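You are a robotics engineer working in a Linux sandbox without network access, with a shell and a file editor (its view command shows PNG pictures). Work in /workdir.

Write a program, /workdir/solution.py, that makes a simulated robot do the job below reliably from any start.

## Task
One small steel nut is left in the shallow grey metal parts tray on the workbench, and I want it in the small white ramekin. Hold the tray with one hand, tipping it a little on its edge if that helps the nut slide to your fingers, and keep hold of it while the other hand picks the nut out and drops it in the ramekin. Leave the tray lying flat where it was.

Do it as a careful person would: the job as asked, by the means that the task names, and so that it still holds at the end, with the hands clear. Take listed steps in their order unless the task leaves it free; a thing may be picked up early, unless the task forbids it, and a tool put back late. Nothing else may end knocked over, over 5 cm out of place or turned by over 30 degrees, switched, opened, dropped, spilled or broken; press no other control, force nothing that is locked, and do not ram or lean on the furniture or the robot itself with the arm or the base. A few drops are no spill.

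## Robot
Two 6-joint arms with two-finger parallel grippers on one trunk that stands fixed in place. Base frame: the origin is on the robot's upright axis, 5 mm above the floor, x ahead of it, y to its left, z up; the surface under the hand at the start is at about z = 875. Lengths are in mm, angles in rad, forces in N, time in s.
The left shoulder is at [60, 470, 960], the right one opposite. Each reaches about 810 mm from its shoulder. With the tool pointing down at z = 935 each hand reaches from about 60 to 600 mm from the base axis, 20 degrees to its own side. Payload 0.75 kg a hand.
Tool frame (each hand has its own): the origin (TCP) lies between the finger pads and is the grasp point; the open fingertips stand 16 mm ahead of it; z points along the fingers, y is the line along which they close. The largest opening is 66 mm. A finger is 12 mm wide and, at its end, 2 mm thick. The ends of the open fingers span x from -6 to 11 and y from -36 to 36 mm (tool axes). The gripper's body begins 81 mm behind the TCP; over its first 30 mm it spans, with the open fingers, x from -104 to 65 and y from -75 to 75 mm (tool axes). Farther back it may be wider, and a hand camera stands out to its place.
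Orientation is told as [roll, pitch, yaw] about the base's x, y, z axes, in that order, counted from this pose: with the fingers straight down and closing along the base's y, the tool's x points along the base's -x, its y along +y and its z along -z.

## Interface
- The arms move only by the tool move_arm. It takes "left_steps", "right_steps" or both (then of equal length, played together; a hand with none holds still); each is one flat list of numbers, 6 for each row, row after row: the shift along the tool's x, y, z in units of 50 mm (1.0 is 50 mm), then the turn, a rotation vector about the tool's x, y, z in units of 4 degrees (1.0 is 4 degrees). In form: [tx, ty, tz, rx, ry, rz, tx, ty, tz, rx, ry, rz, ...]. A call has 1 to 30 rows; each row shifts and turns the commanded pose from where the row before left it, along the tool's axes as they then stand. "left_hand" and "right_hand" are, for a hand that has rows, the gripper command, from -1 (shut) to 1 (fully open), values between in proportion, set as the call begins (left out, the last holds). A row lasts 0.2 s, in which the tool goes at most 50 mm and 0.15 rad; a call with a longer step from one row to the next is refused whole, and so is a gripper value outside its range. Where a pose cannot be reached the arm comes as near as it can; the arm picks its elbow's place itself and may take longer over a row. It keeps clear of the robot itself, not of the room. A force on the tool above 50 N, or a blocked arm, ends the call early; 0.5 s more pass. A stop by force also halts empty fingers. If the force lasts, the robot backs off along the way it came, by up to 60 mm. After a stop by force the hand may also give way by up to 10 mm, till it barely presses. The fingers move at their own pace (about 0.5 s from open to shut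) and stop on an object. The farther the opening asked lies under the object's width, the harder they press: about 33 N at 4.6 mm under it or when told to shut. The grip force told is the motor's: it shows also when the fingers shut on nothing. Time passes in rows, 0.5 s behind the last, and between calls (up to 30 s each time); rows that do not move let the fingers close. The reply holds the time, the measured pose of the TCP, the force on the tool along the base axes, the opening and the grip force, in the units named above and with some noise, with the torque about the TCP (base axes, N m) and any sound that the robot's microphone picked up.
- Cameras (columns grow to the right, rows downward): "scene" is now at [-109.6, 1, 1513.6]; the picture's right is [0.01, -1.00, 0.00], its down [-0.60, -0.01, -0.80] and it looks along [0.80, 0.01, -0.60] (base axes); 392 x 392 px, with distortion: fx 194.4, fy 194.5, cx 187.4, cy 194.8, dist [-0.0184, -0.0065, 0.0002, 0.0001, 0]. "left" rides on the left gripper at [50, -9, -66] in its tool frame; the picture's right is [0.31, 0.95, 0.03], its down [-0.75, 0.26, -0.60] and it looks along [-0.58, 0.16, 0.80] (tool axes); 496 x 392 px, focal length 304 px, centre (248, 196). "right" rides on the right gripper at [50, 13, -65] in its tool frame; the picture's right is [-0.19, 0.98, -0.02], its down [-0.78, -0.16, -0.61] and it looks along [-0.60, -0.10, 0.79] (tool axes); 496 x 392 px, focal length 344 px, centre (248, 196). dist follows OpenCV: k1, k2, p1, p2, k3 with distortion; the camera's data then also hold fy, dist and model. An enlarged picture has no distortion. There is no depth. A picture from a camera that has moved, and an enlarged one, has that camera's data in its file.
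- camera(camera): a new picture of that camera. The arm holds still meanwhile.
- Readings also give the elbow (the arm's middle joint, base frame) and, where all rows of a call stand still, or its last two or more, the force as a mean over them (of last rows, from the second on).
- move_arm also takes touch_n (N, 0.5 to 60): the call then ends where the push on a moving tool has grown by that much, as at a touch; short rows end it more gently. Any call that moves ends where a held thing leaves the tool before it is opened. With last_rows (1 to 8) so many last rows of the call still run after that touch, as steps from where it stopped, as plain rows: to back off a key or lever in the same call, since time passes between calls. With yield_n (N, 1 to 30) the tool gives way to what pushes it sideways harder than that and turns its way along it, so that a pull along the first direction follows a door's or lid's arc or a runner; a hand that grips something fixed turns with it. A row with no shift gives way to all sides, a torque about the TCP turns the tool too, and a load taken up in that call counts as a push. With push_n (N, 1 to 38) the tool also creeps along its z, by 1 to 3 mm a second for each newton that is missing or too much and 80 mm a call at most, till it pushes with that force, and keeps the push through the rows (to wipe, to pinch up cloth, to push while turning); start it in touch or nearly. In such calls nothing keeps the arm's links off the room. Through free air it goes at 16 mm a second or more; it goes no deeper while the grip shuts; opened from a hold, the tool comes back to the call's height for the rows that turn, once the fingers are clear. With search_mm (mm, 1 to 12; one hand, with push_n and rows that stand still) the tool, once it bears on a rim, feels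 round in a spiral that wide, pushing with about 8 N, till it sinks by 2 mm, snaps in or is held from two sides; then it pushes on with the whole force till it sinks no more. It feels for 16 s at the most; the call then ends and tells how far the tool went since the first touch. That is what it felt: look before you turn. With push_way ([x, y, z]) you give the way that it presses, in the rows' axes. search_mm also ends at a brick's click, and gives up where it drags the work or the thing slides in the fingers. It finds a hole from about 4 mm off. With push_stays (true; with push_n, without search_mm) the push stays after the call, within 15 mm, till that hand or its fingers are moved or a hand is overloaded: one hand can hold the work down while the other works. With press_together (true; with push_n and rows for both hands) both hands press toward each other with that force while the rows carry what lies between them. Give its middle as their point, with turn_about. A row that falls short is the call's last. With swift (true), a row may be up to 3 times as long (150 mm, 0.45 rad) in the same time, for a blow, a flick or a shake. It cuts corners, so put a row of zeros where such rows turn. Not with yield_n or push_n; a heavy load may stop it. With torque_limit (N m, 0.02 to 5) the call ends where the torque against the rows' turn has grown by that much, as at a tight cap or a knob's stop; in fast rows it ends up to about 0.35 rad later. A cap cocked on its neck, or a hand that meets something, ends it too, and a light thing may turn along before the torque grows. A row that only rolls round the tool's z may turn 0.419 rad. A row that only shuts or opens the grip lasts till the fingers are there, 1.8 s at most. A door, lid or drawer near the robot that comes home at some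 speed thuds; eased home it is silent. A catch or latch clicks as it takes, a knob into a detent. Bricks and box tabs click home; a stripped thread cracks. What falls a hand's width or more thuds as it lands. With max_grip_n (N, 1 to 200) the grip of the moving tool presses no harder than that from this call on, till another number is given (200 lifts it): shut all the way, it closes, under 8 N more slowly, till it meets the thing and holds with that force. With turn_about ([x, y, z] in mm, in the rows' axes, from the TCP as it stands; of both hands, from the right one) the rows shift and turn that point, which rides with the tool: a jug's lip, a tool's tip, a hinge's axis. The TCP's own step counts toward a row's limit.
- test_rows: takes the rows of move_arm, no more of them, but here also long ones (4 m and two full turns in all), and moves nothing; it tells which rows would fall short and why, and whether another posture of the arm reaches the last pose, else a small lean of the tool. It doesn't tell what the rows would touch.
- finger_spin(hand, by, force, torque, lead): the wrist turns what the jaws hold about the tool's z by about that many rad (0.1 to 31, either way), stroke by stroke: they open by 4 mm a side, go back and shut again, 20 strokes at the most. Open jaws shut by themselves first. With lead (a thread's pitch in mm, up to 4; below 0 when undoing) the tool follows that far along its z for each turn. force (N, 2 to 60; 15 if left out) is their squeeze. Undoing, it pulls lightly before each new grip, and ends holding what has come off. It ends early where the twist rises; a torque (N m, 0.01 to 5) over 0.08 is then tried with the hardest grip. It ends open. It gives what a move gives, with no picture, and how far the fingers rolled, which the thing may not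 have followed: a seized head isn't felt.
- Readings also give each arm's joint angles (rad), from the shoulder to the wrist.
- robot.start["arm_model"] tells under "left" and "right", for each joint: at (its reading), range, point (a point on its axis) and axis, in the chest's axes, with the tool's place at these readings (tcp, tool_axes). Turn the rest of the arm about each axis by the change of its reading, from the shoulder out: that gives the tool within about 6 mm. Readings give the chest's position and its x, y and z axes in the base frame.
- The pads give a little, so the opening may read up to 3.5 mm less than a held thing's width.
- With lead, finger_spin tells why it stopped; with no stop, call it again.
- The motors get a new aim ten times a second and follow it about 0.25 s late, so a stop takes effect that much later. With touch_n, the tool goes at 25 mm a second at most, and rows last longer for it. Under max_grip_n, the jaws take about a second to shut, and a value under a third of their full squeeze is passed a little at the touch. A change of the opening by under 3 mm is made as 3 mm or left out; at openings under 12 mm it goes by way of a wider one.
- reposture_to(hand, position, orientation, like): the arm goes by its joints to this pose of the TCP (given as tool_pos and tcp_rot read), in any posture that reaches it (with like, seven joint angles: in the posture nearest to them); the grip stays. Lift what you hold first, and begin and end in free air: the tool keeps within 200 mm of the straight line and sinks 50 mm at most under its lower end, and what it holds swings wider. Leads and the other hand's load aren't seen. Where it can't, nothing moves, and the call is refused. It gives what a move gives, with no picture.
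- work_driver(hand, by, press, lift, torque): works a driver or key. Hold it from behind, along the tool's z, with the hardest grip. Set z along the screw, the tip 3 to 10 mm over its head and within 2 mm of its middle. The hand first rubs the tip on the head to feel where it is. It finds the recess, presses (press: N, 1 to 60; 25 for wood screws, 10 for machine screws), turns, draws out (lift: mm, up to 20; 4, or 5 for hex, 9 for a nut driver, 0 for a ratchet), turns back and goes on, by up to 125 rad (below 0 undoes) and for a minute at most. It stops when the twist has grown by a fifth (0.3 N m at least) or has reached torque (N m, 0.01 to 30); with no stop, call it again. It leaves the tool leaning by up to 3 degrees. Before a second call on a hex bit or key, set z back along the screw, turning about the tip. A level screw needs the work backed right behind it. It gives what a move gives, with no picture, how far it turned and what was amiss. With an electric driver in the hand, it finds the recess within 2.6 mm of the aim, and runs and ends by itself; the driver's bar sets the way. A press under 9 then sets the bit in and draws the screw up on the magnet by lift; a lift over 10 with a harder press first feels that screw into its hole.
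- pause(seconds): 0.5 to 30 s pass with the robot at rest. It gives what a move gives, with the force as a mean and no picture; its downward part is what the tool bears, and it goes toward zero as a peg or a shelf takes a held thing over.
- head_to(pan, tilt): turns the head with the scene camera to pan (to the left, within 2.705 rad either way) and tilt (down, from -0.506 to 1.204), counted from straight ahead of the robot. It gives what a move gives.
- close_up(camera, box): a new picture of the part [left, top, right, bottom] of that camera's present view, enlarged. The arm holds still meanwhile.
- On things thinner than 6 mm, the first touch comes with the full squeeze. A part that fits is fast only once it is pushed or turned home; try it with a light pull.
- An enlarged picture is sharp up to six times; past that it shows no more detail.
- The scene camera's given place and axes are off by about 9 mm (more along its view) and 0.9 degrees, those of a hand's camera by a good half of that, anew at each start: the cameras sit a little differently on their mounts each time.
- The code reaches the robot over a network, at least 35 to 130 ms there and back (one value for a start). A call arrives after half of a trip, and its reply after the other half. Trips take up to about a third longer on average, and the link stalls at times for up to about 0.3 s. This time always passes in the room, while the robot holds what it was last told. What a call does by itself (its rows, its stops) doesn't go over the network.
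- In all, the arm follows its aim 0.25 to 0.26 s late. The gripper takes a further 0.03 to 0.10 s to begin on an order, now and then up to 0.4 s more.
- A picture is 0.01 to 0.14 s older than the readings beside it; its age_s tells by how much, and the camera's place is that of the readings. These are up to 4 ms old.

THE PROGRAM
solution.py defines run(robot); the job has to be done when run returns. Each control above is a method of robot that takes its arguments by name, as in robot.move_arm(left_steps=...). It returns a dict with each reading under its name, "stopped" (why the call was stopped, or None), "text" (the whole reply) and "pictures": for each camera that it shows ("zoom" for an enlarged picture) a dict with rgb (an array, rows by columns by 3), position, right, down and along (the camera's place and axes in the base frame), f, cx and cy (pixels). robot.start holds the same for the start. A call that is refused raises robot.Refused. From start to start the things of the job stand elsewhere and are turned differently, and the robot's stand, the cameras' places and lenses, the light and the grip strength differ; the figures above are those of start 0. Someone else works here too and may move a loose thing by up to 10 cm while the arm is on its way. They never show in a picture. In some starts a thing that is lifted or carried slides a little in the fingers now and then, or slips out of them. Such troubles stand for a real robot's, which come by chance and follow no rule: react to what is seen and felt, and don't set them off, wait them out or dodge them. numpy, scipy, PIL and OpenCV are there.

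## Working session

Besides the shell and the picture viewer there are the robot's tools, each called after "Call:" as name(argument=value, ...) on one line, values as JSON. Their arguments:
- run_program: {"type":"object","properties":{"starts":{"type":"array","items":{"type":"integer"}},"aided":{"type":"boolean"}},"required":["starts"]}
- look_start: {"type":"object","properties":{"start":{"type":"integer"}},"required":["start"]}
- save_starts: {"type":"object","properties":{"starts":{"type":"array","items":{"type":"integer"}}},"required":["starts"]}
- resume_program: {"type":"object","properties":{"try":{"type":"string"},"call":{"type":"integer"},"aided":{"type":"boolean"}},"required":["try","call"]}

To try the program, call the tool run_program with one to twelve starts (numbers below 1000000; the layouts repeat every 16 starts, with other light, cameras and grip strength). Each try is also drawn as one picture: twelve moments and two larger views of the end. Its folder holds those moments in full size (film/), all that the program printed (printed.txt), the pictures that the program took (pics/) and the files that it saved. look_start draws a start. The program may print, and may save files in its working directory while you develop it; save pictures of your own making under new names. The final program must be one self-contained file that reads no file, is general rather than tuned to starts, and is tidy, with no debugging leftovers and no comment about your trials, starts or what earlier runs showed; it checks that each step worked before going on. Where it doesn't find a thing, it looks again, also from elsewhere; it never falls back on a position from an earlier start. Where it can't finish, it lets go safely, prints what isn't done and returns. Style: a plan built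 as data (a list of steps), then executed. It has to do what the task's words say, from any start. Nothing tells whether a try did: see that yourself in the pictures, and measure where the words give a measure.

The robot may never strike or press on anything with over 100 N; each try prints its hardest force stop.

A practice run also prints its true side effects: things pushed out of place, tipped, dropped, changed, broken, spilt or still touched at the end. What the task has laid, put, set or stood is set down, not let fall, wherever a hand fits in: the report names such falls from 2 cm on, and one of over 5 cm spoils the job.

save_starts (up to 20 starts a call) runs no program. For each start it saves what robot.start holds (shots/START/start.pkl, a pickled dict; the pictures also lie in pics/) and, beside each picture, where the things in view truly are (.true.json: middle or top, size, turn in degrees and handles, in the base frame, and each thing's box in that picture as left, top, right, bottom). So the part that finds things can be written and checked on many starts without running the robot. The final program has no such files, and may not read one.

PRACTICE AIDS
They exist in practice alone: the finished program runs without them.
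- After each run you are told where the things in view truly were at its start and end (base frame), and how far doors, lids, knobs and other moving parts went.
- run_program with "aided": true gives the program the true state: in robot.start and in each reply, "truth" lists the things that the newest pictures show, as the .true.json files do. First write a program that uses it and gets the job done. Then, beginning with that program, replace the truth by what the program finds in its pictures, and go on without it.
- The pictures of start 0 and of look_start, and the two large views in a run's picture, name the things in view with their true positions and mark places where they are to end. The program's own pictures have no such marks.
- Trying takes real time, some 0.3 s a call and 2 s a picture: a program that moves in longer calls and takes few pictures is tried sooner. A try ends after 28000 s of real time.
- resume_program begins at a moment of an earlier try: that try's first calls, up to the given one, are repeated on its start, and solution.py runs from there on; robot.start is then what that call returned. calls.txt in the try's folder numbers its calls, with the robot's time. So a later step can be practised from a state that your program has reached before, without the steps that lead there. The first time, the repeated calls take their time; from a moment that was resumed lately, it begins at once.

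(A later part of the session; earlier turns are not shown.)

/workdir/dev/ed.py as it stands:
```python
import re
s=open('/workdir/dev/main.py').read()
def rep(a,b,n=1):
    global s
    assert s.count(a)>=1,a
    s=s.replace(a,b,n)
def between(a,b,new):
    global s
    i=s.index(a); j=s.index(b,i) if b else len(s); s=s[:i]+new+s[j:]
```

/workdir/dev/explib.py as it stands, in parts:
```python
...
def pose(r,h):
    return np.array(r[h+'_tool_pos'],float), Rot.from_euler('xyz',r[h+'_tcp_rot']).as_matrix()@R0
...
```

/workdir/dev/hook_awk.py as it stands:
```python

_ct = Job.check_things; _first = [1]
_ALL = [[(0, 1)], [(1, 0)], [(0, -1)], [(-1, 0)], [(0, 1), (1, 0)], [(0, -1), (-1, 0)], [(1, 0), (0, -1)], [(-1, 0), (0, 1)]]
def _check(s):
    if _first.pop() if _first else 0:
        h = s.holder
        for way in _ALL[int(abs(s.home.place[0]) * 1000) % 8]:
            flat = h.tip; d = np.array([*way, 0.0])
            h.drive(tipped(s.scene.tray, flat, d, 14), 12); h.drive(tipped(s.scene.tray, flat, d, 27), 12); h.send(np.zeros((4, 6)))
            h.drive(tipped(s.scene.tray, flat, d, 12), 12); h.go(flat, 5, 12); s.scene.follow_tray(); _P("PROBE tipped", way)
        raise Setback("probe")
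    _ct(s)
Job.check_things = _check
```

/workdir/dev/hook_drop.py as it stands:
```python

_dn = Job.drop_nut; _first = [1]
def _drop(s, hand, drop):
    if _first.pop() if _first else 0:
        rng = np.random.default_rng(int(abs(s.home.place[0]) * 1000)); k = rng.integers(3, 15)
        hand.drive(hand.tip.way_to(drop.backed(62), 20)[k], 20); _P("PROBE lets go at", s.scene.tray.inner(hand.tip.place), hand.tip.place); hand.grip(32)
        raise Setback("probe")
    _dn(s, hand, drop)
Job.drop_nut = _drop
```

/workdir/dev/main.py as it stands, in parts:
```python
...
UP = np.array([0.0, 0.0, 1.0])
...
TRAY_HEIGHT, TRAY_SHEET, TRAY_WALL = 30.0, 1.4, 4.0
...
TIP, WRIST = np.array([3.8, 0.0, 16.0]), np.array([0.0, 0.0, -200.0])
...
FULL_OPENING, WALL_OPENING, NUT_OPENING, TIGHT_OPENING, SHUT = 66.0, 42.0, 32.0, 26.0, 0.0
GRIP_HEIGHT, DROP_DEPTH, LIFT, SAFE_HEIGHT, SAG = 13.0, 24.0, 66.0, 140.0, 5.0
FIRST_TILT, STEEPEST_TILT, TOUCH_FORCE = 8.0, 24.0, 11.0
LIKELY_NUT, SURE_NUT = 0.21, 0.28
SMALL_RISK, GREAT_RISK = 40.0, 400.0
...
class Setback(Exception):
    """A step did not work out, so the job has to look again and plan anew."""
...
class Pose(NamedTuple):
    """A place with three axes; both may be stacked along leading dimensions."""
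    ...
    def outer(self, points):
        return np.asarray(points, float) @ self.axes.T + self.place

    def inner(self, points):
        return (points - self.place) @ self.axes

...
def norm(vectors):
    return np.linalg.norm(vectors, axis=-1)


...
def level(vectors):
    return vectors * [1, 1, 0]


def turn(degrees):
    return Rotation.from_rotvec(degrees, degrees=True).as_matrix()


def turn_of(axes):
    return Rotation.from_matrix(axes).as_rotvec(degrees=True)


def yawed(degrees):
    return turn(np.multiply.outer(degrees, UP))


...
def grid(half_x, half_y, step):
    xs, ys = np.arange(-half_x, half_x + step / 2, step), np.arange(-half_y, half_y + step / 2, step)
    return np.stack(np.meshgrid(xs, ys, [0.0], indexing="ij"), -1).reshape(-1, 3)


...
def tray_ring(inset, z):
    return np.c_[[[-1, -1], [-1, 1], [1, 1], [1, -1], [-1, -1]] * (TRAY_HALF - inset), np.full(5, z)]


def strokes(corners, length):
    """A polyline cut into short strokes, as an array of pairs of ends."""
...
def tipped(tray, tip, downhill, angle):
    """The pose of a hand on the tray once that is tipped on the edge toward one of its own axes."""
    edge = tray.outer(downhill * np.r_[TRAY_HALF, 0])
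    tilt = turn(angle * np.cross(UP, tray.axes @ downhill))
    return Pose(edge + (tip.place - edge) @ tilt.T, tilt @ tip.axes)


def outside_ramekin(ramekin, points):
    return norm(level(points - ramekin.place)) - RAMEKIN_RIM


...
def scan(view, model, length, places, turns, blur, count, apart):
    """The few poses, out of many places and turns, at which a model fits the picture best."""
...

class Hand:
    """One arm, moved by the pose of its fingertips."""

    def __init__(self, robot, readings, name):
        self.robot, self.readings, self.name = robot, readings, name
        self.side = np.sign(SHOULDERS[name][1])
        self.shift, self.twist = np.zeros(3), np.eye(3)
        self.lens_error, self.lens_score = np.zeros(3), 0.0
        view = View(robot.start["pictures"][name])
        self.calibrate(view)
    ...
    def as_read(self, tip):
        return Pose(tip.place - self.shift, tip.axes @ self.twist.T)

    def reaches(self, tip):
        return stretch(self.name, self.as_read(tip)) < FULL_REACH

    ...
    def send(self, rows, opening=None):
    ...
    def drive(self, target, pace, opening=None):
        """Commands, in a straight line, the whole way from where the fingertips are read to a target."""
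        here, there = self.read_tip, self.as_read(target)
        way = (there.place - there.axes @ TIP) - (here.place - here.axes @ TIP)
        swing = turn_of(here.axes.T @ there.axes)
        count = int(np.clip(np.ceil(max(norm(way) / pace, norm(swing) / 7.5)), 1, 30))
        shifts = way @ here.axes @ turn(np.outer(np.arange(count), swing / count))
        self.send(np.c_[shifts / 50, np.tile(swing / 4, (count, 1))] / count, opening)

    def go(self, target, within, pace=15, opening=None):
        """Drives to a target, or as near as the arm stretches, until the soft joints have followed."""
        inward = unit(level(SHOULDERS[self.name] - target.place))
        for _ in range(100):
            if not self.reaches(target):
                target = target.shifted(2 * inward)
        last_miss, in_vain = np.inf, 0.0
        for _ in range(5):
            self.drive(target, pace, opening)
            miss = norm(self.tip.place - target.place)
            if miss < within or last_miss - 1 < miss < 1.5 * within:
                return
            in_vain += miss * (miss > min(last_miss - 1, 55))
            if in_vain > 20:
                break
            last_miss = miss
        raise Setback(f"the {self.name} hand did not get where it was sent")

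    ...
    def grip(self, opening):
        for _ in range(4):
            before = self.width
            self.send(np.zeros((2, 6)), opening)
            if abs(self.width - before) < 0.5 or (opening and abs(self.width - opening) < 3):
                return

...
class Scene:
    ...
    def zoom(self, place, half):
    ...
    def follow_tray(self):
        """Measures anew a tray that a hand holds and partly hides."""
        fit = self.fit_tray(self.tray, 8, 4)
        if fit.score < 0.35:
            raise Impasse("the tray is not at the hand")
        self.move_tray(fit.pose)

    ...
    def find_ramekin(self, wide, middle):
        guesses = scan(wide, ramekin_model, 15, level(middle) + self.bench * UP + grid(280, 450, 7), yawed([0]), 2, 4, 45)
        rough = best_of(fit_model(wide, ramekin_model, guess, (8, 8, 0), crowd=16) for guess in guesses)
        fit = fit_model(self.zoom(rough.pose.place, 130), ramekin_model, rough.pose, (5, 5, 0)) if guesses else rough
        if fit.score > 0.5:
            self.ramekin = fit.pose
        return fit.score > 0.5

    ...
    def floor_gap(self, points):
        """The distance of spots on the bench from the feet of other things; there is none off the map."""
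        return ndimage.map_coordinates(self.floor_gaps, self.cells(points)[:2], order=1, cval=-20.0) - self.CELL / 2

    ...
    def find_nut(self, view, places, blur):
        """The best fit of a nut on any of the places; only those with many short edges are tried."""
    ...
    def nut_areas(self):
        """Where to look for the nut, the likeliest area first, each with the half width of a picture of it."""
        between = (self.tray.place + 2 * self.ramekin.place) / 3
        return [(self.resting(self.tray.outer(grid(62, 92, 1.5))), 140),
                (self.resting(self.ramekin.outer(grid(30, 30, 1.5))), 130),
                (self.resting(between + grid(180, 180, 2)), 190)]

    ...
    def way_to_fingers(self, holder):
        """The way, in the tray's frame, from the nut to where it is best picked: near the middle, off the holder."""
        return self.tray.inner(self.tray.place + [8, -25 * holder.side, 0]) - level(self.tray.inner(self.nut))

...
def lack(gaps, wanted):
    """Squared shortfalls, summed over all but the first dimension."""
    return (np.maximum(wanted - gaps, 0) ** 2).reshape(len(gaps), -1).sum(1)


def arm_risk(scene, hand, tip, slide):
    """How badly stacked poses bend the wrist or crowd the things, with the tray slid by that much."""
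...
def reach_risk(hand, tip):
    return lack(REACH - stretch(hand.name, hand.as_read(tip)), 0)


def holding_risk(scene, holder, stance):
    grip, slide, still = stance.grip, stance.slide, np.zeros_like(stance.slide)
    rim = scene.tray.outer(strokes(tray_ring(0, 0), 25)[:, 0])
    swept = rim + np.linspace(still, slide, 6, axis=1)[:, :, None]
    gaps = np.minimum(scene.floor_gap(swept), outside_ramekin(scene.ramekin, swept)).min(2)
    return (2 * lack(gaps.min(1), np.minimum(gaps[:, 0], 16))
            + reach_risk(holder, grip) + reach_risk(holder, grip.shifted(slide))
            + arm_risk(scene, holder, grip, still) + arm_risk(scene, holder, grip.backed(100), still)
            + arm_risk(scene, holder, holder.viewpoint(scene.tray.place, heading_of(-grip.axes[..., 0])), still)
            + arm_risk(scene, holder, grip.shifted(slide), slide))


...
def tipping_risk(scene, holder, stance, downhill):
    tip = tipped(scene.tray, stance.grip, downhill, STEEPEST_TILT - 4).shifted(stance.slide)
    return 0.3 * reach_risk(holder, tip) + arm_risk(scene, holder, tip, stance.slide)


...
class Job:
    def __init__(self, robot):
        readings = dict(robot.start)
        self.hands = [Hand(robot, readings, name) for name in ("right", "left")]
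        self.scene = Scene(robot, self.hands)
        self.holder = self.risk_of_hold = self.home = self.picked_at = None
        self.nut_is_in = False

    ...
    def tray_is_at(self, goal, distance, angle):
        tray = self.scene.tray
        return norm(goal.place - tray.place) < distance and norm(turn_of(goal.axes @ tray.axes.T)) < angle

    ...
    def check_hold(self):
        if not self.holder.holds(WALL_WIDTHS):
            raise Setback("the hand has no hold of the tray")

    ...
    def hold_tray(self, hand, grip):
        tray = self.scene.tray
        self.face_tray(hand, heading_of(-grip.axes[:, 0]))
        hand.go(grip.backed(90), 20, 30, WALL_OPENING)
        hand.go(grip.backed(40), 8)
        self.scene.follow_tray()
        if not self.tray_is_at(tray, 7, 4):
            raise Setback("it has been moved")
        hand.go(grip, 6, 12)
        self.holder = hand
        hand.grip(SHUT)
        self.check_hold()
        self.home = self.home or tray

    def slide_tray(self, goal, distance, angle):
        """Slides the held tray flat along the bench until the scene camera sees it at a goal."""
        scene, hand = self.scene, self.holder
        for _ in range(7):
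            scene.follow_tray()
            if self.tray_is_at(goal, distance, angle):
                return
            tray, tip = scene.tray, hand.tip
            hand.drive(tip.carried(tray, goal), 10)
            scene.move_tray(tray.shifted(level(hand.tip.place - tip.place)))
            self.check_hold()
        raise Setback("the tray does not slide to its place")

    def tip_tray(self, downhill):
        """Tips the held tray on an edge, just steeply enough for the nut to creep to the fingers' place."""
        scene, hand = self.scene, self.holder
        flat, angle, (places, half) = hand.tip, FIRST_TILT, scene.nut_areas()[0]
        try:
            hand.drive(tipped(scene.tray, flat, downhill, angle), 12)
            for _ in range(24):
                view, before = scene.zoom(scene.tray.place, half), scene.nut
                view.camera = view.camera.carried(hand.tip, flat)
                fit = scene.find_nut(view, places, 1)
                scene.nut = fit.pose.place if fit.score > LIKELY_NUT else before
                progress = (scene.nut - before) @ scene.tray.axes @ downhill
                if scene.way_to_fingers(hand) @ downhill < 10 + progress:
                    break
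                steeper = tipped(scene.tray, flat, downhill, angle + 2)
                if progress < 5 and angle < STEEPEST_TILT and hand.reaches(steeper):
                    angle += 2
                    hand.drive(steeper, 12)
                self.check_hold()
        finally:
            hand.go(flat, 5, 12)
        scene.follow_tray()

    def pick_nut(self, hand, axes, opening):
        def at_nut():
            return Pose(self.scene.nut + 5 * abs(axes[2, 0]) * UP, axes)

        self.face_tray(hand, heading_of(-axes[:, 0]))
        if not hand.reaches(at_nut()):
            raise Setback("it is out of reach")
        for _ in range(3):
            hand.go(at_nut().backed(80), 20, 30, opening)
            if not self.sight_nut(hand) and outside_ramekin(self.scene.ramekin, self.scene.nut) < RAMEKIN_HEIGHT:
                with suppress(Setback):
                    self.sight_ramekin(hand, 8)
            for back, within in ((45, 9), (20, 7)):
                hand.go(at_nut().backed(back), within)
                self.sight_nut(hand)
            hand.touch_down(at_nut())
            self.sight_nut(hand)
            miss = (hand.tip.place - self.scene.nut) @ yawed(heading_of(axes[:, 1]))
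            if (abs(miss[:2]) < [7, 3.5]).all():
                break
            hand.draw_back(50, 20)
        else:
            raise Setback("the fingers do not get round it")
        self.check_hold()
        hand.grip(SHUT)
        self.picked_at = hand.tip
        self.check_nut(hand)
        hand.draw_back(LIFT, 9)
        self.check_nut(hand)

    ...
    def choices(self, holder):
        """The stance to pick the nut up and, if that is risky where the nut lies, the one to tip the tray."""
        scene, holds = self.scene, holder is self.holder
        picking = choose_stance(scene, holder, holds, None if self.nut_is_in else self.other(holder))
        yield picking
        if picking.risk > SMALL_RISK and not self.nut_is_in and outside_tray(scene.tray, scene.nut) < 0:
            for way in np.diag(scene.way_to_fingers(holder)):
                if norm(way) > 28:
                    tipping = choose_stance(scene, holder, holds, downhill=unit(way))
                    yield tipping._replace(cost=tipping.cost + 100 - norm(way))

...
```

```bash
cd /workdir/dev; cp main.py main_e14.py; cat > e15.py <<'E'
exec(open('ed.py').read())
rep("FIRST_TILT, STEEPEST_TILT, TOUCH_FORCE = 8.0, 24.0, 11.0","FIRST_TILT, USUAL_TILT, STEEPEST_TILT, TOUCH_FORCE = 10.0, 20.0, 32.0, 11.0")
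rep("STEEPEST_TILT - 4).shifted","USUAL_TILT).shifted")
rep('''class Hand:
    """One arm''','''def rows_between(start, end, count):
    """Equal steps of the tool that take the fingertips straight from one pose to another."""
    way = (end.place - end.axes @ TIP) - (start.place - start.axes @ TIP)
    swing = turn_of(start.axes.T @ end.axes)
    shifts = way @ start.axes @ turn(np.outer(np.arange(count), swing / count))
    return np.c_[shifts / 50, np.tile(swing / 4, (count, 1))] / count


class Hand:
    """One arm''')
between("        way = (there.place - there.axes @ TIP)","    def go(self",'''        count = max(norm(there.place - here.place) / pace, norm(turn_of(here.axes.T @ there.axes)) / 7.5)
        self.send(rows_between(here, there, int(np.clip(np.ceil(count), 1, 30))), opening)

    def rock(self, target):
        """Swings to a target and back without a halt."""
        here, there = self.read_tip, self.as_read(target)
        self.send(np.r_[rows_between(here, there, 4), rows_between(there, here, 4)])

''')
rep("self.holder = self.risk_of_hold = self.home = self.picked_at = None\n        self.nut_is_in = False",
    "self.holder = self.hold = self.risk_of_hold = self.home = self.picked_at = None\n        self.nut_is_in, self.cost_of_tipping = False, 100.0")
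rep("        self.holder = hand\n        hand.grip(SHUT)\n","        self.holder, self.hold = hand, grip\n        hand.grip(SHUT)\n        self.hold = hand.tip\n")
rep("        self.holder, self.hold = hand, grip\n        hand.grip(SHUT)\n        self.hold = hand.tip\n","        self.holder, self.hold = hand, hand.tip\n        hand.grip(SHUT)\n")
rep('''    def slide_tray(self, goal''','''    def rest_tray(self):
        """Brings the holder to the height and lean at which it took hold, and measures where the tray then lies."""
        hand = self.holder
        for _ in range(3):
            rise, swing = (hand.tip.place - self.hold.place) * UP, turn_of(hand.tip.axes @ self.hold.axes.T)
            if rise[2] > 3 or norm(level(swing)) > 2:
                hand.drive(Pose(hand.tip.place - rise, yawed(swing[2]) @ self.hold.axes), 8)
        self.check_hold()
        self.scene.follow_tray()

    def slide_tray(self, goal''')
rep('''            scene.follow_tray()
            if self.tray_is_at(goal, distance, angle):''','''            self.rest_tray()
            if self.tray_is_at(goal, distance, angle):''')
rep('''level(hand.tip.place - tip.place)))
            self.check_hold()
''','''level(hand.tip.place - tip.place)))
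''')
between("    def tip_tray(self","    def pick_nut",'''    def tip_tray(self, downhill):
        """Tips the held tray on an edge and back, steeper while the nut lags, until that lies at the fingers' place."""
        scene, hand, angle = self.scene, self.holder, FIRST_TILT
        for _ in range(20):
            tip, before = tipped(scene.tray, hand.tip, downhill, angle), scene.tray.inner(scene.nut)
            if angle > STEEPEST_TILT or not hand.reaches(tip):
                break
            hand.rock(tip)
            self.rest_tray()
            places, half = scene.nut_areas()[0]
            fit = scene.find_nut(scene.zoom(scene.tray.place, half), places, 1)
            scene.nut = fit.pose.place if fit.score > SURE_NUT else scene.nut
            slid, left = (scene.tray.inner(scene.nut) - before) @ downhill, scene.way_to_fingers(hand) @ downhill
            if left < max(14, slid / 2):
                return
            angle *= 1.12 if slid < left / 4 else 1
        self.cost_of_tipping += GREAT_RISK / 2
        raise Setback("it does not slide")

''')
rep("tipping.cost + 100 - norm(way)","tipping.cost + self.cost_of_tipping - norm(way)")
open('/workdir/dev/main.py','w').write(s)
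E
python e15.py; cd ..; cat dev/main.py dev/wrap.py dev/hook_awk.py > solution.py; python -c "import solution"; awk 'length>120{print FILENAME": "FNR}' dev/main.py
```

```text
dev/main.py: 659
```

Call:
run_program(starts=[400,403,404,406,412], aided=true)

```text
start 400: the program ran to its end; ended at 172 s after 137 calls; force stops 0; side effects: none; picture: runs/020_start400/film.png
truly, at the start (base frame, mm): bolt tray middle [574.0, -62.0, 890.0], turned -97.0 degrees; steel nut middle [578.0, -32.0, 882.0], turned -97.0 degrees; ramekin middle [421.0, 35.0, 896.0], turned 176.0 degrees; tin of beeswax middle [396.0, -154.0, 885.0], turned -92.0 degrees; boot brush middle [393.0, -283.0, 895.0], turned -87.0 degrees; empty ginger beer can middle [419.0, 344.0, 932.0], turned -141.0 degrees; empty lemonade can middle [414.0, 441.0, 932.0], turned -72.0 degrees; rubber boot middle [361.0, -525.0, 1061.0], turned -112.0 degrees
truly, at the end (base frame, mm): bolt tray middle [573.0, -61.0, 890.0], turned -96.0 degrees; steel nut middle [420.0, 28.0, 883.0], turned -118.0 degrees; ramekin middle [416.0, 35.0, 896.0], turned 176.0 degrees
truly, parts that move: can crusher ram slides from 0 (shut) to 122 (open) mm: -0 at the start, -0 to -0 on the way, -0 at the end; can crusher lever turns from 0 (shut) to 115 (open) degrees: -0 at the start, -0 to -0 on the way, -0 at the end
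Setback: could not find the things as planned: probe.
Done: the nut is in the ramekin and the tray lies where it was.

start 403: the program ran to its end; ended at 150 s after 124 calls; force stops 0; side effects: none; picture: runs/020_start403/film.png
truly, at the start (base frame, mm): bolt tray middle [546.0, -97.0, 896.0], turned -85.0 degrees; ramekin middle [383.0, 76.0, 902.0], turned 111.0 degrees; empty ginger beer can middle [277.0, 233.0, 939.0], turned -90.0 degrees; rubber boot middle [512.0, -570.0, 1067.0], turned -46.0 degrees; empty lemonade can middle [347.0, 331.0, 939.0], turned -128.0 degrees; can crusher ram middle [511.0, 403.0, 1059.0], slid to -0.0 (shut 0.0, open 122.0); boot brush middle [401.0, -386.0, 901.0], turned -63.0 degrees; can crusher lever middle [559.0, 372.0, 1244.0], turned to -0.0 degrees (shut 0.0, open 115.0); tin of beeswax middle [372.0, -237.0, 891.0], turned -106.0 degrees; medium jar of damson jam middle [700.0, -856.0, 1192.0], turned -70.0 degrees; empty tonic can middle [276.0, 491.0, 939.0], turned -93.0 degrees
truly, at the end (base frame, mm): bolt tray middle [545.0, -95.0, 896.0], turned -85.0 degrees; steel nut middle [387.0, 66.0, 890.0], turned -89.0 degrees; ramekin middle [383.0, 76.0, 902.0], turned 111.0 degrees; can crusher lever middle [559.0, 372.0, 1244.0], turned to -0.0 degrees (shut 0.0, open 115.0); empty ginger beer can middle [277.0, 233.0, 939.0], turned -90.0 degrees; can crusher ram middle [511.0, 403.0, 1059.0], slid to -0.0 (shut 0.0, open 122.0)
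truly, parts that move: can crusher ram slides from 0 (shut) to 122 (open) mm: -0 at the start, -0 to -0 on the way, -0 at the end; can crusher lever turns from 0 (shut) to 115 (open) degrees: -0 at the start, -0 to -0 on the way, -0 at the end
Setback: could not find the things as planned: probe.
Done: the nut is in the ramekin and the tray lies where it was.

start 404: the program ran to its end; ended at 174 s after 136 calls; force stops 0; side effects: none; picture: runs/020_start404/film.png
truly, at the start (base frame, mm): bolt tray middle [613.0, -165.0, 890.0], turned -96.0 degrees; steel nut middle [616.0, -135.0, 882.0], turned -96.0 degrees; ramekin middle [517.0, 50.0, 896.0], turned 38.0 degrees; tin of beeswax middle [445.0, -300.0, 885.0], turned -41.0 degrees; empty ginger beer can middle [521.0, 198.0, 932.0], turned -92.0 degrees; boot brush middle [426.0, -405.0, 895.0], turned -100.0 degrees; empty lemonade can middle [491.0, 323.0, 932.0], turned -63.0 degrees; rubber boot middle [411.0, -609.0, 1061.0], turned -115.0 degrees
truly, at the end (base frame, mm): bolt tray middle [612.0, -162.0, 890.0], turned -96.0 degrees; steel nut middle [522.0, 47.0, 883.0], turned -101.0 degrees; ramekin middle [517.0, 50.0, 896.0], turned 38.0 degrees
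truly, parts that move: can crusher ram slides from 0 (shut) to 122 (open) mm: -0 at the start, -0 to -0 on the way, -0 at the end; can crusher lever turns from 0 (shut) to 115 (open) degrees: -0 at the start, -0 to -0 on the way, -0 at the end
Setback: could not find the things as planned: the tray is not at the hand.
Setback: could not put the tray where it was: the tray is not at the hand.
Setback: could not let the nut slide to the fingers: it does not slide.
Done: the nut is in the ramekin and the tray lies where it was.

start 406: the program ran to its end; ended at 154 s after 125 calls; force stops 0; side effects: none; picture: runs/020_start406/film.png
truly, at the start (base frame, mm): bolt tray middle [528.0, 40.0, 899.0], turned -92.0 degrees; ramekin middle [311.0, 141.0, 905.0], turned -162.0 degrees; tin of beeswax middle [388.0, -83.0, 894.0], turned -97.0 degrees; boot brush middle [351.0, -221.0, 904.0], turned -81.0 degrees; empty ginger beer can middle [304.0, 396.0, 941.0], turned -103.0 degrees; empty lemonade can middle [307.0, 499.0, 941.0], turned -113.0 degrees; rubber boot middle [444.0, -404.0, 1070.0], turned -110.0 degrees; can crusher ram middle [548.0, 541.0, 1062.0], slid to -0.0 (shut 0.0, open 122.0); empty tonic can middle [405.0, 590.0, 941.0], turned -49.0 degrees; can crusher lever middle [593.0, 505.0, 1247.0], turned to -0.0 degrees (shut 0.0, open 115.0)
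truly, at the end (base frame, mm): bolt tray middle [526.0, 39.0, 899.0], turned -92.0 degrees; steel nut middle [310.0, 136.0, 892.0], turned -114.0 degrees; ramekin middle [311.0, 141.0, 905.0], turned -162.0 degrees
truly, parts that move: can crusher ram slides from 0 (shut) to 122 (open) mm: -0 at the start, -0 to -0 on the way, -0 at the end; can crusher lever turns from 0 (shut) to 115 (open) degrees: -0 at the start, -0 to -0 on the way, -0 at the end
Setback: could not find the things as planned: probe.
Done: the nut is in the ramekin and the tray lies where it was.

start 412: the program ran to its end; ended at 99 s after 85 calls; force stops 0; side effects: none; picture: runs/020_start412/film.png
truly, at the start (base frame, mm): bolt tray middle [560.0, -46.0, 901.0], turned -94.0 degrees; ramekin middle [425.0, 178.0, 907.0], turned -135.0 degrees; empty ginger beer can middle [397.0, 280.0, 944.0], turned -89.0 degrees; rubber boot middle [449.0, -499.0, 1072.0], turned -138.0 degrees; tin of baked beans middle [596.0, -817.0, 877.0], turned -79.0 degrees; tin of beeswax middle [366.0, -174.0, 896.0], turned -98.0 degrees; tin of baked beans middle [591.0, -911.0, 877.0], turned -102.0 degrees; empty lemonade can middle [417.0, 461.0, 944.0], turned -118.0 degrees; sixteen millimetre spanner middle [713.0, -587.0, 889.0], turned -117.0 degrees; tin of sweetcorn middle [698.0, -830.0, 877.0], turned -116.0 degrees
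truly, at the end (base frame, mm): bolt tray middle [557.0, -43.0, 901.0], turned -93.0 degrees; steel nut middle [431.0, 173.0, 895.0], turned -89.0 degrees; ramekin middle [425.0, 178.0, 907.0], turned -135.0 degrees
truly, parts that move: can crusher ram slides from 0 (shut) to 122 (open) mm: -0 at the start, -0 to -0 on the way, -0 at the end; can crusher lever turns from 0 (shut) to 115 (open) degrees: -0 at the start, -0 to -0 on the way, -0 at the end
Setback: could not find the things as planned: probe.
Done: the nut is in the ramekin and the tray lies where it was.
```

```bash
cd /workdir; for s in 400 403 406 412; do echo == $s; sed -n '/PROBE tipped/,$p' runs/020_start$s/log.txt | grep -E "STEP (let the|pick|drop|put)|STANCE|SETBACK|PROBE|TRUE ramekin|nut hole" | sed -E 's/hole ([0-9.]+) back [0-9.]+ side [0-9.]+ corn [0-9.]+/\1/' | cut -c1-130 | sed '/STEP pick/q' | awk '/ nut /{printf "%s;", substr($0,5); next}{print ""; print}' | tr -s ' '; done
```

```text
== 400

PROBE tipped (-1, 0)

SETBACK could not find the things as planned: probe
#34 nut 0.09 [-50.2 -94.3 4. ] 117;#35 nut 0.12 [-132.4 70.4 5. ] -12;#36 nut 0.13 [ -49.6 -109.3 0. ] 131;#39 nut 0.24 [-61. 36.5 4. ] 32;#39 nut 0.15 [-150. 24.3 5. ] -19;#39 nut 0.25 [-60.9 36.4 4. ] 32;#42 nut 0.24 [-60.3 34.5 4. ] 33;#42 nut 0.12 [-138.8 9.3 5. ] -10;#42 nut 0.26 [-60.3 34.6 4. ] 33;#45 nut 0.15 [-54.7 96.1 4. ] 56;#45 nut 0.11 [-144.4 8.6 5. ] -8;#45 nut 0.12 [-77. 11.3 0. ] 23;#48 nut 0.30 [-60.4 33.4 4. ] 33;#48 nut 0.15 [-150.2 50.2 5. ] -23;#48 nut 0.28 [-60.4 33.4 4. ] 33;
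 STANCE 4 [1. 0. 0.] right [ 4.4 -102.8 12.9] -8/21 slide [ 2. -90. 0.] pick -8/21 drop -8/21 tray [540.9 -26.2 852.9] ram
 let the nut slide to the fingers;#55 nut 0.09 [-45. -88.1 4. ] 202;#58 nut 0.09 [-45.1 -87.6 4. ] 202;#61 nut 0.11 [-43.4 96.2 4. ] 77;#64 nut 0.11 [-43.5 96.1 4. ] 76;#67 nut 0.60 [-20.1 33.4 4. ] 126;#70 nut 0.60 [-1.2 33.1 4. ] 142;#74 nut 0.59 [-1.1 33. 4. ] 142;
 STANCE 1 None right [ 3.6 -101.3 9.1] -9/20 slide [-0.3 86.7 0. ] pick -47/31 drop -60/21 tray [ 550. -119.7 852.9] ram 
#81 nut 0.61 [-1.1 33.1 4. ] 98; pick the nut up;== 403

PROBE tipped (-1, 0)

PROBE tipped (0, 1)

SETBACK could not find the things as planned: probe
#39 nut 0.56 [ 4.8 88.3 4. ] 105;
 STANCE 0 [ 0. -1. 0.] right [-13.8 -98.5 10.4] 6/19 slide [ 0.7 -0.7 0. ] pick 6/19 drop 6/19 tray [511.9 -62.7 872.9] ram [3
 let the nut slide to the fingers;#44 nut 0.57 [ 4.5 88.1 4. ] 108;#47 nut 0.55 [ 4.6 88.3 4. ] 107;#50 nut 0.54 [ 4.8 88.1 4. ] 107;#53 nut 0.55 [ 4.4 88. 4. ] 106;#56 nut 0.57 [ 4.9 88. 4. ] 108;#59 nut 0.60 [ 4.9 82.4 4. ] 111;#62 nut 0.61 [ 5.2 66.9 4. ] 119;#65 nut 0.61 [ 5.6 59.1 4. ] 124;#68 nut 0.58 [ 5.6 49. 4. ] 130;#71 nut 0.55 [ 5.5 39.7 4. ] 135;#74 nut 0.49 [ 6.1 28.9 4. ] 142;#78 nut 0.51 [ 5.6 29.2 4. ] 142;
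 STANCE 0 None right [-15.4 -98.5 10.9] 6/19 slide [-5.2 5.3 0. ] pick -47/31 drop -46/19 tray [513.1 -65.1 872.9] ram [374.7 
#83 nut 0.51 [ 5.6 29.2 4. ] 142; pick the nut up;== 406

PROBE tipped (1, 0)

PROBE tipped (0, -1)

SETBACK could not find the things as planned: probe
#34 nut 0.07 [-43.8 -75.6 4. ] 205;#35 nut 0.16 [-222.5 126.3 5. ] -13;#36 nut 0.15 [-224.1 128.8 5. ] -10;#39 nut 0.29 [ -1.6 -85.1 4. ] 242;#39 nut 0.09 [-209.9 66.1 5. ] -9;#39 nut 0.29 [ -1.6 -83.5 4. ] 241;
 STANCE 159 [0. 1. 0.] right [ -9. -104.4 12.3] -1/20 slide [ 11.4 -122.6 0. ] pick -1/20 drop -1/20 tray [526. 35.6 87
 let the nut slide to the fingers;#46 nut 0.11 [-16.3 -70.2 4. ] 317;#49 nut 0.57 [ -2. -59.1 4. ] 317;#52 nut 0.58 [ -2.7 -45.1 4. ] 307;#55 nut 0.60 [ -3.5 -23.2 4. ] 290;#58 nut 0.63 [-4.6 -2.9 4. ] 273;#61 nut 0.60 [-5.5 22.7 4. ] 255;#65 nut 0.60 [-5.3 23.1 4. ] 256;
 STANCE 26 None right [ -13. -105.1 10.9] -1/21 slide [-11.8 34.5 0. ] pick -46/31 drop -52/19 tray [541.4 -81.1 877.8] ram
#72 nut 0.60 [-5.1 22.6 4. ] 227; pick the nut up;== 412

PROBE tipped (1, 0)

SETBACK could not find the things as planned: probe
#33 nut 0.59 [ 9.1 31.2 4. ] 180;
 STANCE 4 None right [ 5.8 -99.5 15.5] -6/19 slide [-9.9 8.6 0. ] pick -49/31 drop -32/5 tray [545.4 -33.2 872.4] ram [427.7 
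#40 nut 0.58 [ 8.3 30.9 4. ] 168; pick the nut up;
```

```bash
cd /workdir; grep -n -B14 -A2 "TRUE ramekin" runs/020_start400/log.txt | tail -20 | cut -c1-140; echo == 404; sed -n '/STEP find the things/,$p' runs/020_start404/log.txt | grep -vE "fit ramekin|option" | cut -c1-130 | head -100
```

```text
39-    #20 right to [ 532.9 -132.9  866. ] err [ 9.3 -5.2 -0.6] F [16.  6.  6.] w 2.8 d 557
40-    #21 fit tray_model 0.49 [0.9 0.  0. ] [ 0.   0.  -0.5]
41-    TRUE bolt tray [544. -23. 890.] -98.0 0 rel [0. 0. 0.]
42-    TRUE steel nut [548.   6. 882.] -96.0 0 rel [ 4. 29. -8.]
43-    #22 right to [ 533.  -133.   865.5] err [-1.2  2.1 -0.2] F [22. 15.  8.] w 2.8 d 554
44-    #23 fit tray_model 0.47 [0.3 0.  0. ] [ 0.   0.  -0.3]
45-STEP find the things as planned
46-    TRUE bolt tray [533. -20. 892.] -98.0 2 rel [0. 0. 0.]
47-    TRUE steel nut [537.  10. 884.] -97.0 2 rel [ 4. 30. -8.]
48-    #24 right to [ 526.6 -130.3  882.9] err [ -6.6   1.6 -16.1] F [18. 18. -0.] w 2.8 d 521
49-    TRUE bolt tray [526. -19. 911.] -97.0 16 rel [0. 0. 0.]
50-    TRUE steel nut [503.  16. 895.] -93.0 16 rel [-23.  35. -16.]
51:    TRUE ramekin [419.  35. 896.] 176.0 0 rel [-107.   54.  -15.]
52-    #25 right to [ 518.2 -129.2  897.6] err [-2.5 -0.4 -9.5] F [15. 19. -6.] w 2.8 d 489
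53-    TRUE steel nut [475.  20. 887.] -100.0 16 rel [-51.  39. -24.]
54-    TRUE bolt tray [534. -23. 921.] -96.0 3 rel [0. 0. 0.]
55-    TRUE steel nut [479.  17. 910.] -100.0 3 rel [-55.  40. -11.]
56:    TRUE ramekin [416.  35. 896.] 176.0 0 rel [-118.   58.  -25.]
57-    #27 right to [ 527.6 -130.4  880.4] err [-3.1 -0.9 18.1] F [-17. -17.  -6.] w 2.8 d 521
58-    TRUE bolt tray [544. -20. 901.] -97.0 10 rel [0. 0. 0.]
== 404
STEP find the things as planned
    TRUE bolt tray [440. -96. 906.] -94.0 11 rel [0. 0. 0.]
    TRUE steel nut [447. -66. 896.] -96.0 11 rel [  7.  30. -10.]
    #23 right to [ 446.4 -194.1  909.9] err [-9.8  3.  -1.8] F [-13. -10.  -4.] w 2.3 d 462
    TRUE bolt tray [460. -99. 923.] -95.0 25 rel [0. 0. 0.]
    TRUE steel nut [471. -70. 911.] -97.0 25 rel [ 11.  29. -12.]
    #24 right to [ 454.7 -195.1  925.8] err [ 0.2  0.5 -0.6] F [-17. -11.  -5.] w 2.3 d 515
    TRUE steel nut [493. -72. 901.] -98.0 25 rel [ 33.  27. -22.]
    TRUE bolt tray [ 452. -100.  896.] -96.0 5 rel [0. 0. 0.]
    TRUE steel nut [503. -74. 884.] -99.0 5 rel [ 51.  26. -12.]
    #26 right to [ 445.4 -194.   907.3] err [  1.2   0.1 -10.4] F [16. 13. -1.] w 2.3 d 467
    TRUE bolt tray [ 450. -102.  894.] -96.0 3 rel [0. 0. 0.]
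    TRUE steel nut [502. -77. 889.] -100.0 3 rel [52. 25. -5.]
    #27 right to [ 441.6 -193.5  891.2] err [ 2.6 -0.5  3. ] F [13. 12. -0.] w 2.3 d 427
    #28 fit tray_model 0.35 [ 8.3 -0.1  0. ] [0.  0.  1.9]
SETBACK could not find the things as planned: the tray is not at the hand
STEP take the hand away
STEP put the tray where it was
    #29 fit tray_model 0.34 [ 8.4 -0.4  0. ] [0.  0.  1.9]
SETBACK could not put the tray where it was: the tray is not at the hand
STEP let go of the tray
    TRUE bolt tray [ 450. -103.  890.] -97.0 0 rel [0. 0. 0.]
    TRUE steel nut [511. -72. 882.] -85.0 0 rel [61. 31. -8.]
    #30 right to [ 444.3 -194.   900.2] err [-2.  -0.7 -4.7] F [ 5.  4. -7.] w 32.3 d 426
    #32 right to [ 442.2 -194.7  917.5] err [-0.7 -0.1 -3.2] F [  0.  -0. -10.] w 32.3 d 432
    #33 right to [ 421.8 -192.6  947.1] err [ 0.3 -1.   0.3] F [  0.  -2. -10.] w 32.3 d 432
    #34 right to [ 422.  -193.6 1021.1] err [-1.7 -1.   0.8] F [ 1.  0. -8.] w 32.3 d 466
    #35 right to [ 237.8 -216.1 1340. ] err [-7.3 -2.9  4. ] F [  3.   0. -10.] w 32.3 d 509
STEP clear the view
STEP clear the view
STEP find the tray and the ramekin
    #36 fit tray_model 0.48 [0.2 1.2 0. ] [0. 0. 3.]
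    #36 fit tray_model 0.34 [ 2.1 -2.1  0. ] [0.  0.  3.5]
    #36 fit tray_model 0.22 [-1.2  3.1  0. ] [0. 0. 2.]
    #37 fit tray_model 0.54 [ 1.3 -0.9  0. ] [ 0.   0.  -0.2]
STEP find the nut
    #39 nut hole 0.37 back 0.19 side 0.28 corn 0.30 [57.9 36.8  4. ] 81
  STANCE 0 [-1.  0.  0.] right [-21.5 -98.   13. ] -6/20 slide [-0.6  0.6  0. ] pick -6/20 drop -6/20 tray [462.5 -98.6 881.1] ram
STEP take hold of the tray
    #40 right to [ 362.6  -48.1 1035.2] err [-0.7  0.3 12.4] F [-13. -21. -12.] w 65.9 d 578
    #41 fit <lambda> 0.49 [-3.1 -2.9  2.5] [0. 0. 0.]
    #41 fit tray_model 0.64 [-6.8 -6.4 -5.4] [-0.6 -2.6 -3.2]
        shift [11.4 -0.5  5.1] twist [-1.1  2.7 -3. ]
    #42 right to [ 400.4 -190.5  978.8] err [ -0.1   5.1 -12.9] F [11. 14.  1.] w 42.0 d 446
    #43 right to [ 417.2 -192.3  931.7] err [ 0.8  0.3 15.9] F [1. 3. 7.] w 42.0 d 429
    #44 right to [ 417.2 -192.3  931.7] err [ 0.6 -1.4 -1.9] F [-2. -1.  3.] w 42.0 d 428
    #45 fit tray_model 0.46 [-0.2 -1.   0. ] [ 0.   0.  -0.2]
    #46 right to [ 430.6 -193.8  894.1] err [-0.1  0.5  1.8] F [2. 3. 7.] w 42.0 d 425
    TRUE bolt tray [ 452. -102.  890.] -98.0 0 rel [0. 0. 0.]
    TRUE steel nut [513. -72. 882.] -86.0 0 rel [61. 30. -8.]
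STEP bring the tray within reach
    #49 fit tray_model 0.46 [2.1 0.3 0. ] [ 0.   0.  -0.8]
STEP let the nut slide to the fingers
    TRUE bolt tray [ 450. -105.  890.] -98.0 0 rel [0. 0. 0.]
    TRUE steel nut [512. -75. 882.] -86.0 0 rel [62. 30. -8.]
    #51 fit tray_model 0.46 [-1.5 -2.5  0. ] [ 0.   0.  -0.8]
    #52 nut hole 0.40 back 0.22 side 0.29 corn 0.33 [57.3 38.8  4. ] 84
    #54 fit tray_model 0.46 [ 0. -0.  0.] [ 0.   0.  -0.2]
    #55 nut hole 0.40 back 0.22 side 0.28 corn 0.32 [57.2 38.9  4. ] 84
    #57 fit tray_model 0.46 [ 0.2 -0.3  0. ] [ 0.   0.  -0.2]
    #58 nut hole 0.39 back 0.22 side 0.28 corn 0.31 [56.9 39.   4. ] 84
    TRUE steel nut [513. -77. 882.] -87.0 0 rel [63. 28. -8.]
    #60 fit tray_model 0.46 [ 1.1 -0.4  0. ] [ 0.   0.  -0.4]
    TRUE bolt tray [ 452. -105.  890.] -99.0 0 rel [0. 0. 0.]
    #61 nut hole 0.36 back 0.20 side 0.25 corn 0.29 [56.9 38.8  4. ] 85
    #63 fit tray_model 0.46 [ 0.6 -1.   0. ] [0. 0. 0.]
    #64 nut hole 0.38 back 0.22 side 0.27 corn 0.31 [56.1 38.8  4. ] 86
    #66 fit tray_model 0.46 [0.4 1.5 0. ] [0.  0.  0.4]
    #67 nut hole 0.41 back 0.23 side 0.28 corn 0.31 [56.1 38.9  4. ] 84
    TRUE bolt tray [ 451. -105.  892.] -99.0 1 rel [0. 0. 0.]
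    #69 fit tray_model 0.45 [ 0.6 -0.2  0. ] [0.  0.  0.3]
    #70 nut hole 0.39 back 0.20 side 0.28 corn 0.32 [56.5 38.3  4. ] 84
    #72 fit tray_model 0.44 [-0.1 -0.6  0. ] [0.  0.  0.2]
    #73 nut hole 0.37 back 0.19 side 0.26 corn 0.31 [56.8 37.9  4. ] 85
    TRUE steel nut [514. -79. 883.] -90.0 2 rel [63. 26. -9.]
    #75 fit tray_model 0.43 [ 0.4 -1.   0. ] [0.  0.  0.1]
    #76 nut hole 0.41 back 0.21 side 0.28 corn 0.32 [57.8 36.8  4. ] 87
    #78 fit tray_model 0.44 [-0.5  0.8  0. ] [ 0.   0.  -0.1]
    #79 nut hole 0.40 back 0.21 side 0.28 corn 0.33 [58.  36.4  4. ] 87
    TRUE bolt tray [ 451. -107.  893.] -99.0 2 rel [0. 0. 0.]
    TRUE steel nut [514. -81. 883.] -92.0 2 rel [ 63.  26. -10.]
    #81 fit tray_model 0.42 [ 0.1 -1.3  0. ] [ 0.   0.  -0.1]
    #82 nut hole 0.37 back 0.20 side 0.26 corn 0.29 [57.9 35.8  4. ] 89
SETBACK could not let the nut slide to the fingers: it does not slide
STEP clear the view
STEP find the tray and the ramekin
    #84 fit tray_model 0.43 [0.  0.1 0. ] [ 0.  0. -0.]
STEP find the nut
    #86 nut hole 0.41 back 0.23 side 0.28 corn 0.33 [57.3 35.6  4. ] 89
  STANCE 196 None right [-24.2 -97.9  11.7] -6/20 slide [-67.8  27.    0. ] pick -30/29 drop -40/25 tray [ 465.7 -104.2  881.1] ra
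STEP bring the tray within reach
    #87 fit tray_model 0.42 [0.1 0.  0. ] [0.  0.  0.1]
    TRUE bolt tray [393. -80. 890.] -100.0 0 rel [0. 0. 0.]
    TRUE steel nut [457. -56. 882.] -99.0 0 rel [64. 24. -8.]
    #88 right to [ 360.2 -170.8  892.8] err [ 9.   0.7 -3.9] F [12. 10.  1.] w 2.3 d 404
    #89 fit tray_model 0.45 [-1.5 -1.1  0. ] [ 0.   0.  -1.4]
STEP find the things as planned
    #91 fit tray_model 0.45 [-0.8  0.1  0. ] [ 0.  0. -0.]
    #93 nut hole 0.39 back 0.21 side 0.27 corn 0.33 [59.4 35.3  4. ] 80
STEP pick the nut up
```

```bash
cd /workdir/dev; cat > e16.py <<'E'
exec(open('ed.py').read())
between("def holding_risk","    return (2 * lack(gaps.min(1)",'''def rim_gaps(scene, slides):
    """How much room the tray has on the bench once it is slid by each of the given ways."""
    rim = scene.tray.outer(strokes(tray_ring(0, 0), 25)[:, 0]) + slides[..., None, :]
    return np.minimum(scene.floor_gap(rim), outside_ramekin(scene.ramekin, rim)).min(-1)


def holding_risk(scene, holder, stance):
    grip, slide, still = stance.grip, stance.slide, np.zeros_like(stance.slide)
    gaps = rim_gaps(scene, np.linspace(still, slide, 6, axis=1))
''')
rep("    return 0.3 * reach_risk(holder, tip) + arm_risk(scene, holder, tip, stance.slide)",
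"""    gaps = rim_gaps(scene, stance.slide + scene.tray.axes @ downhill * TRAY_HEIGHT / 2)
    return 0.3 * (reach_risk(holder, tip) + lack(gaps, 12)) + arm_risk(scene, holder, tip, stance.slide)""")
rep('''guesses = scan(wide, ramekin_model, 15, level(middle) + self.bench * UP + grid(280, 450, 7), yawed([0]), 2, 4, 45)''','''places = level(middle) + self.bench * UP + grid(280, 450, 7)
        guesses = scan(wide, ramekin_model, 15, places, yawed([0]), 2, 4, 45)''')
open('/workdir/dev/main.py','w').write(s)
E
python e16.py; cd ..; cat dev/main.py dev/wrap.py dev/hook_drop.py > solution.py; python -c "import solution"; awk 'length>120{print FILENAME": "FNR}' dev/main.py
```

```text
(no output)
```

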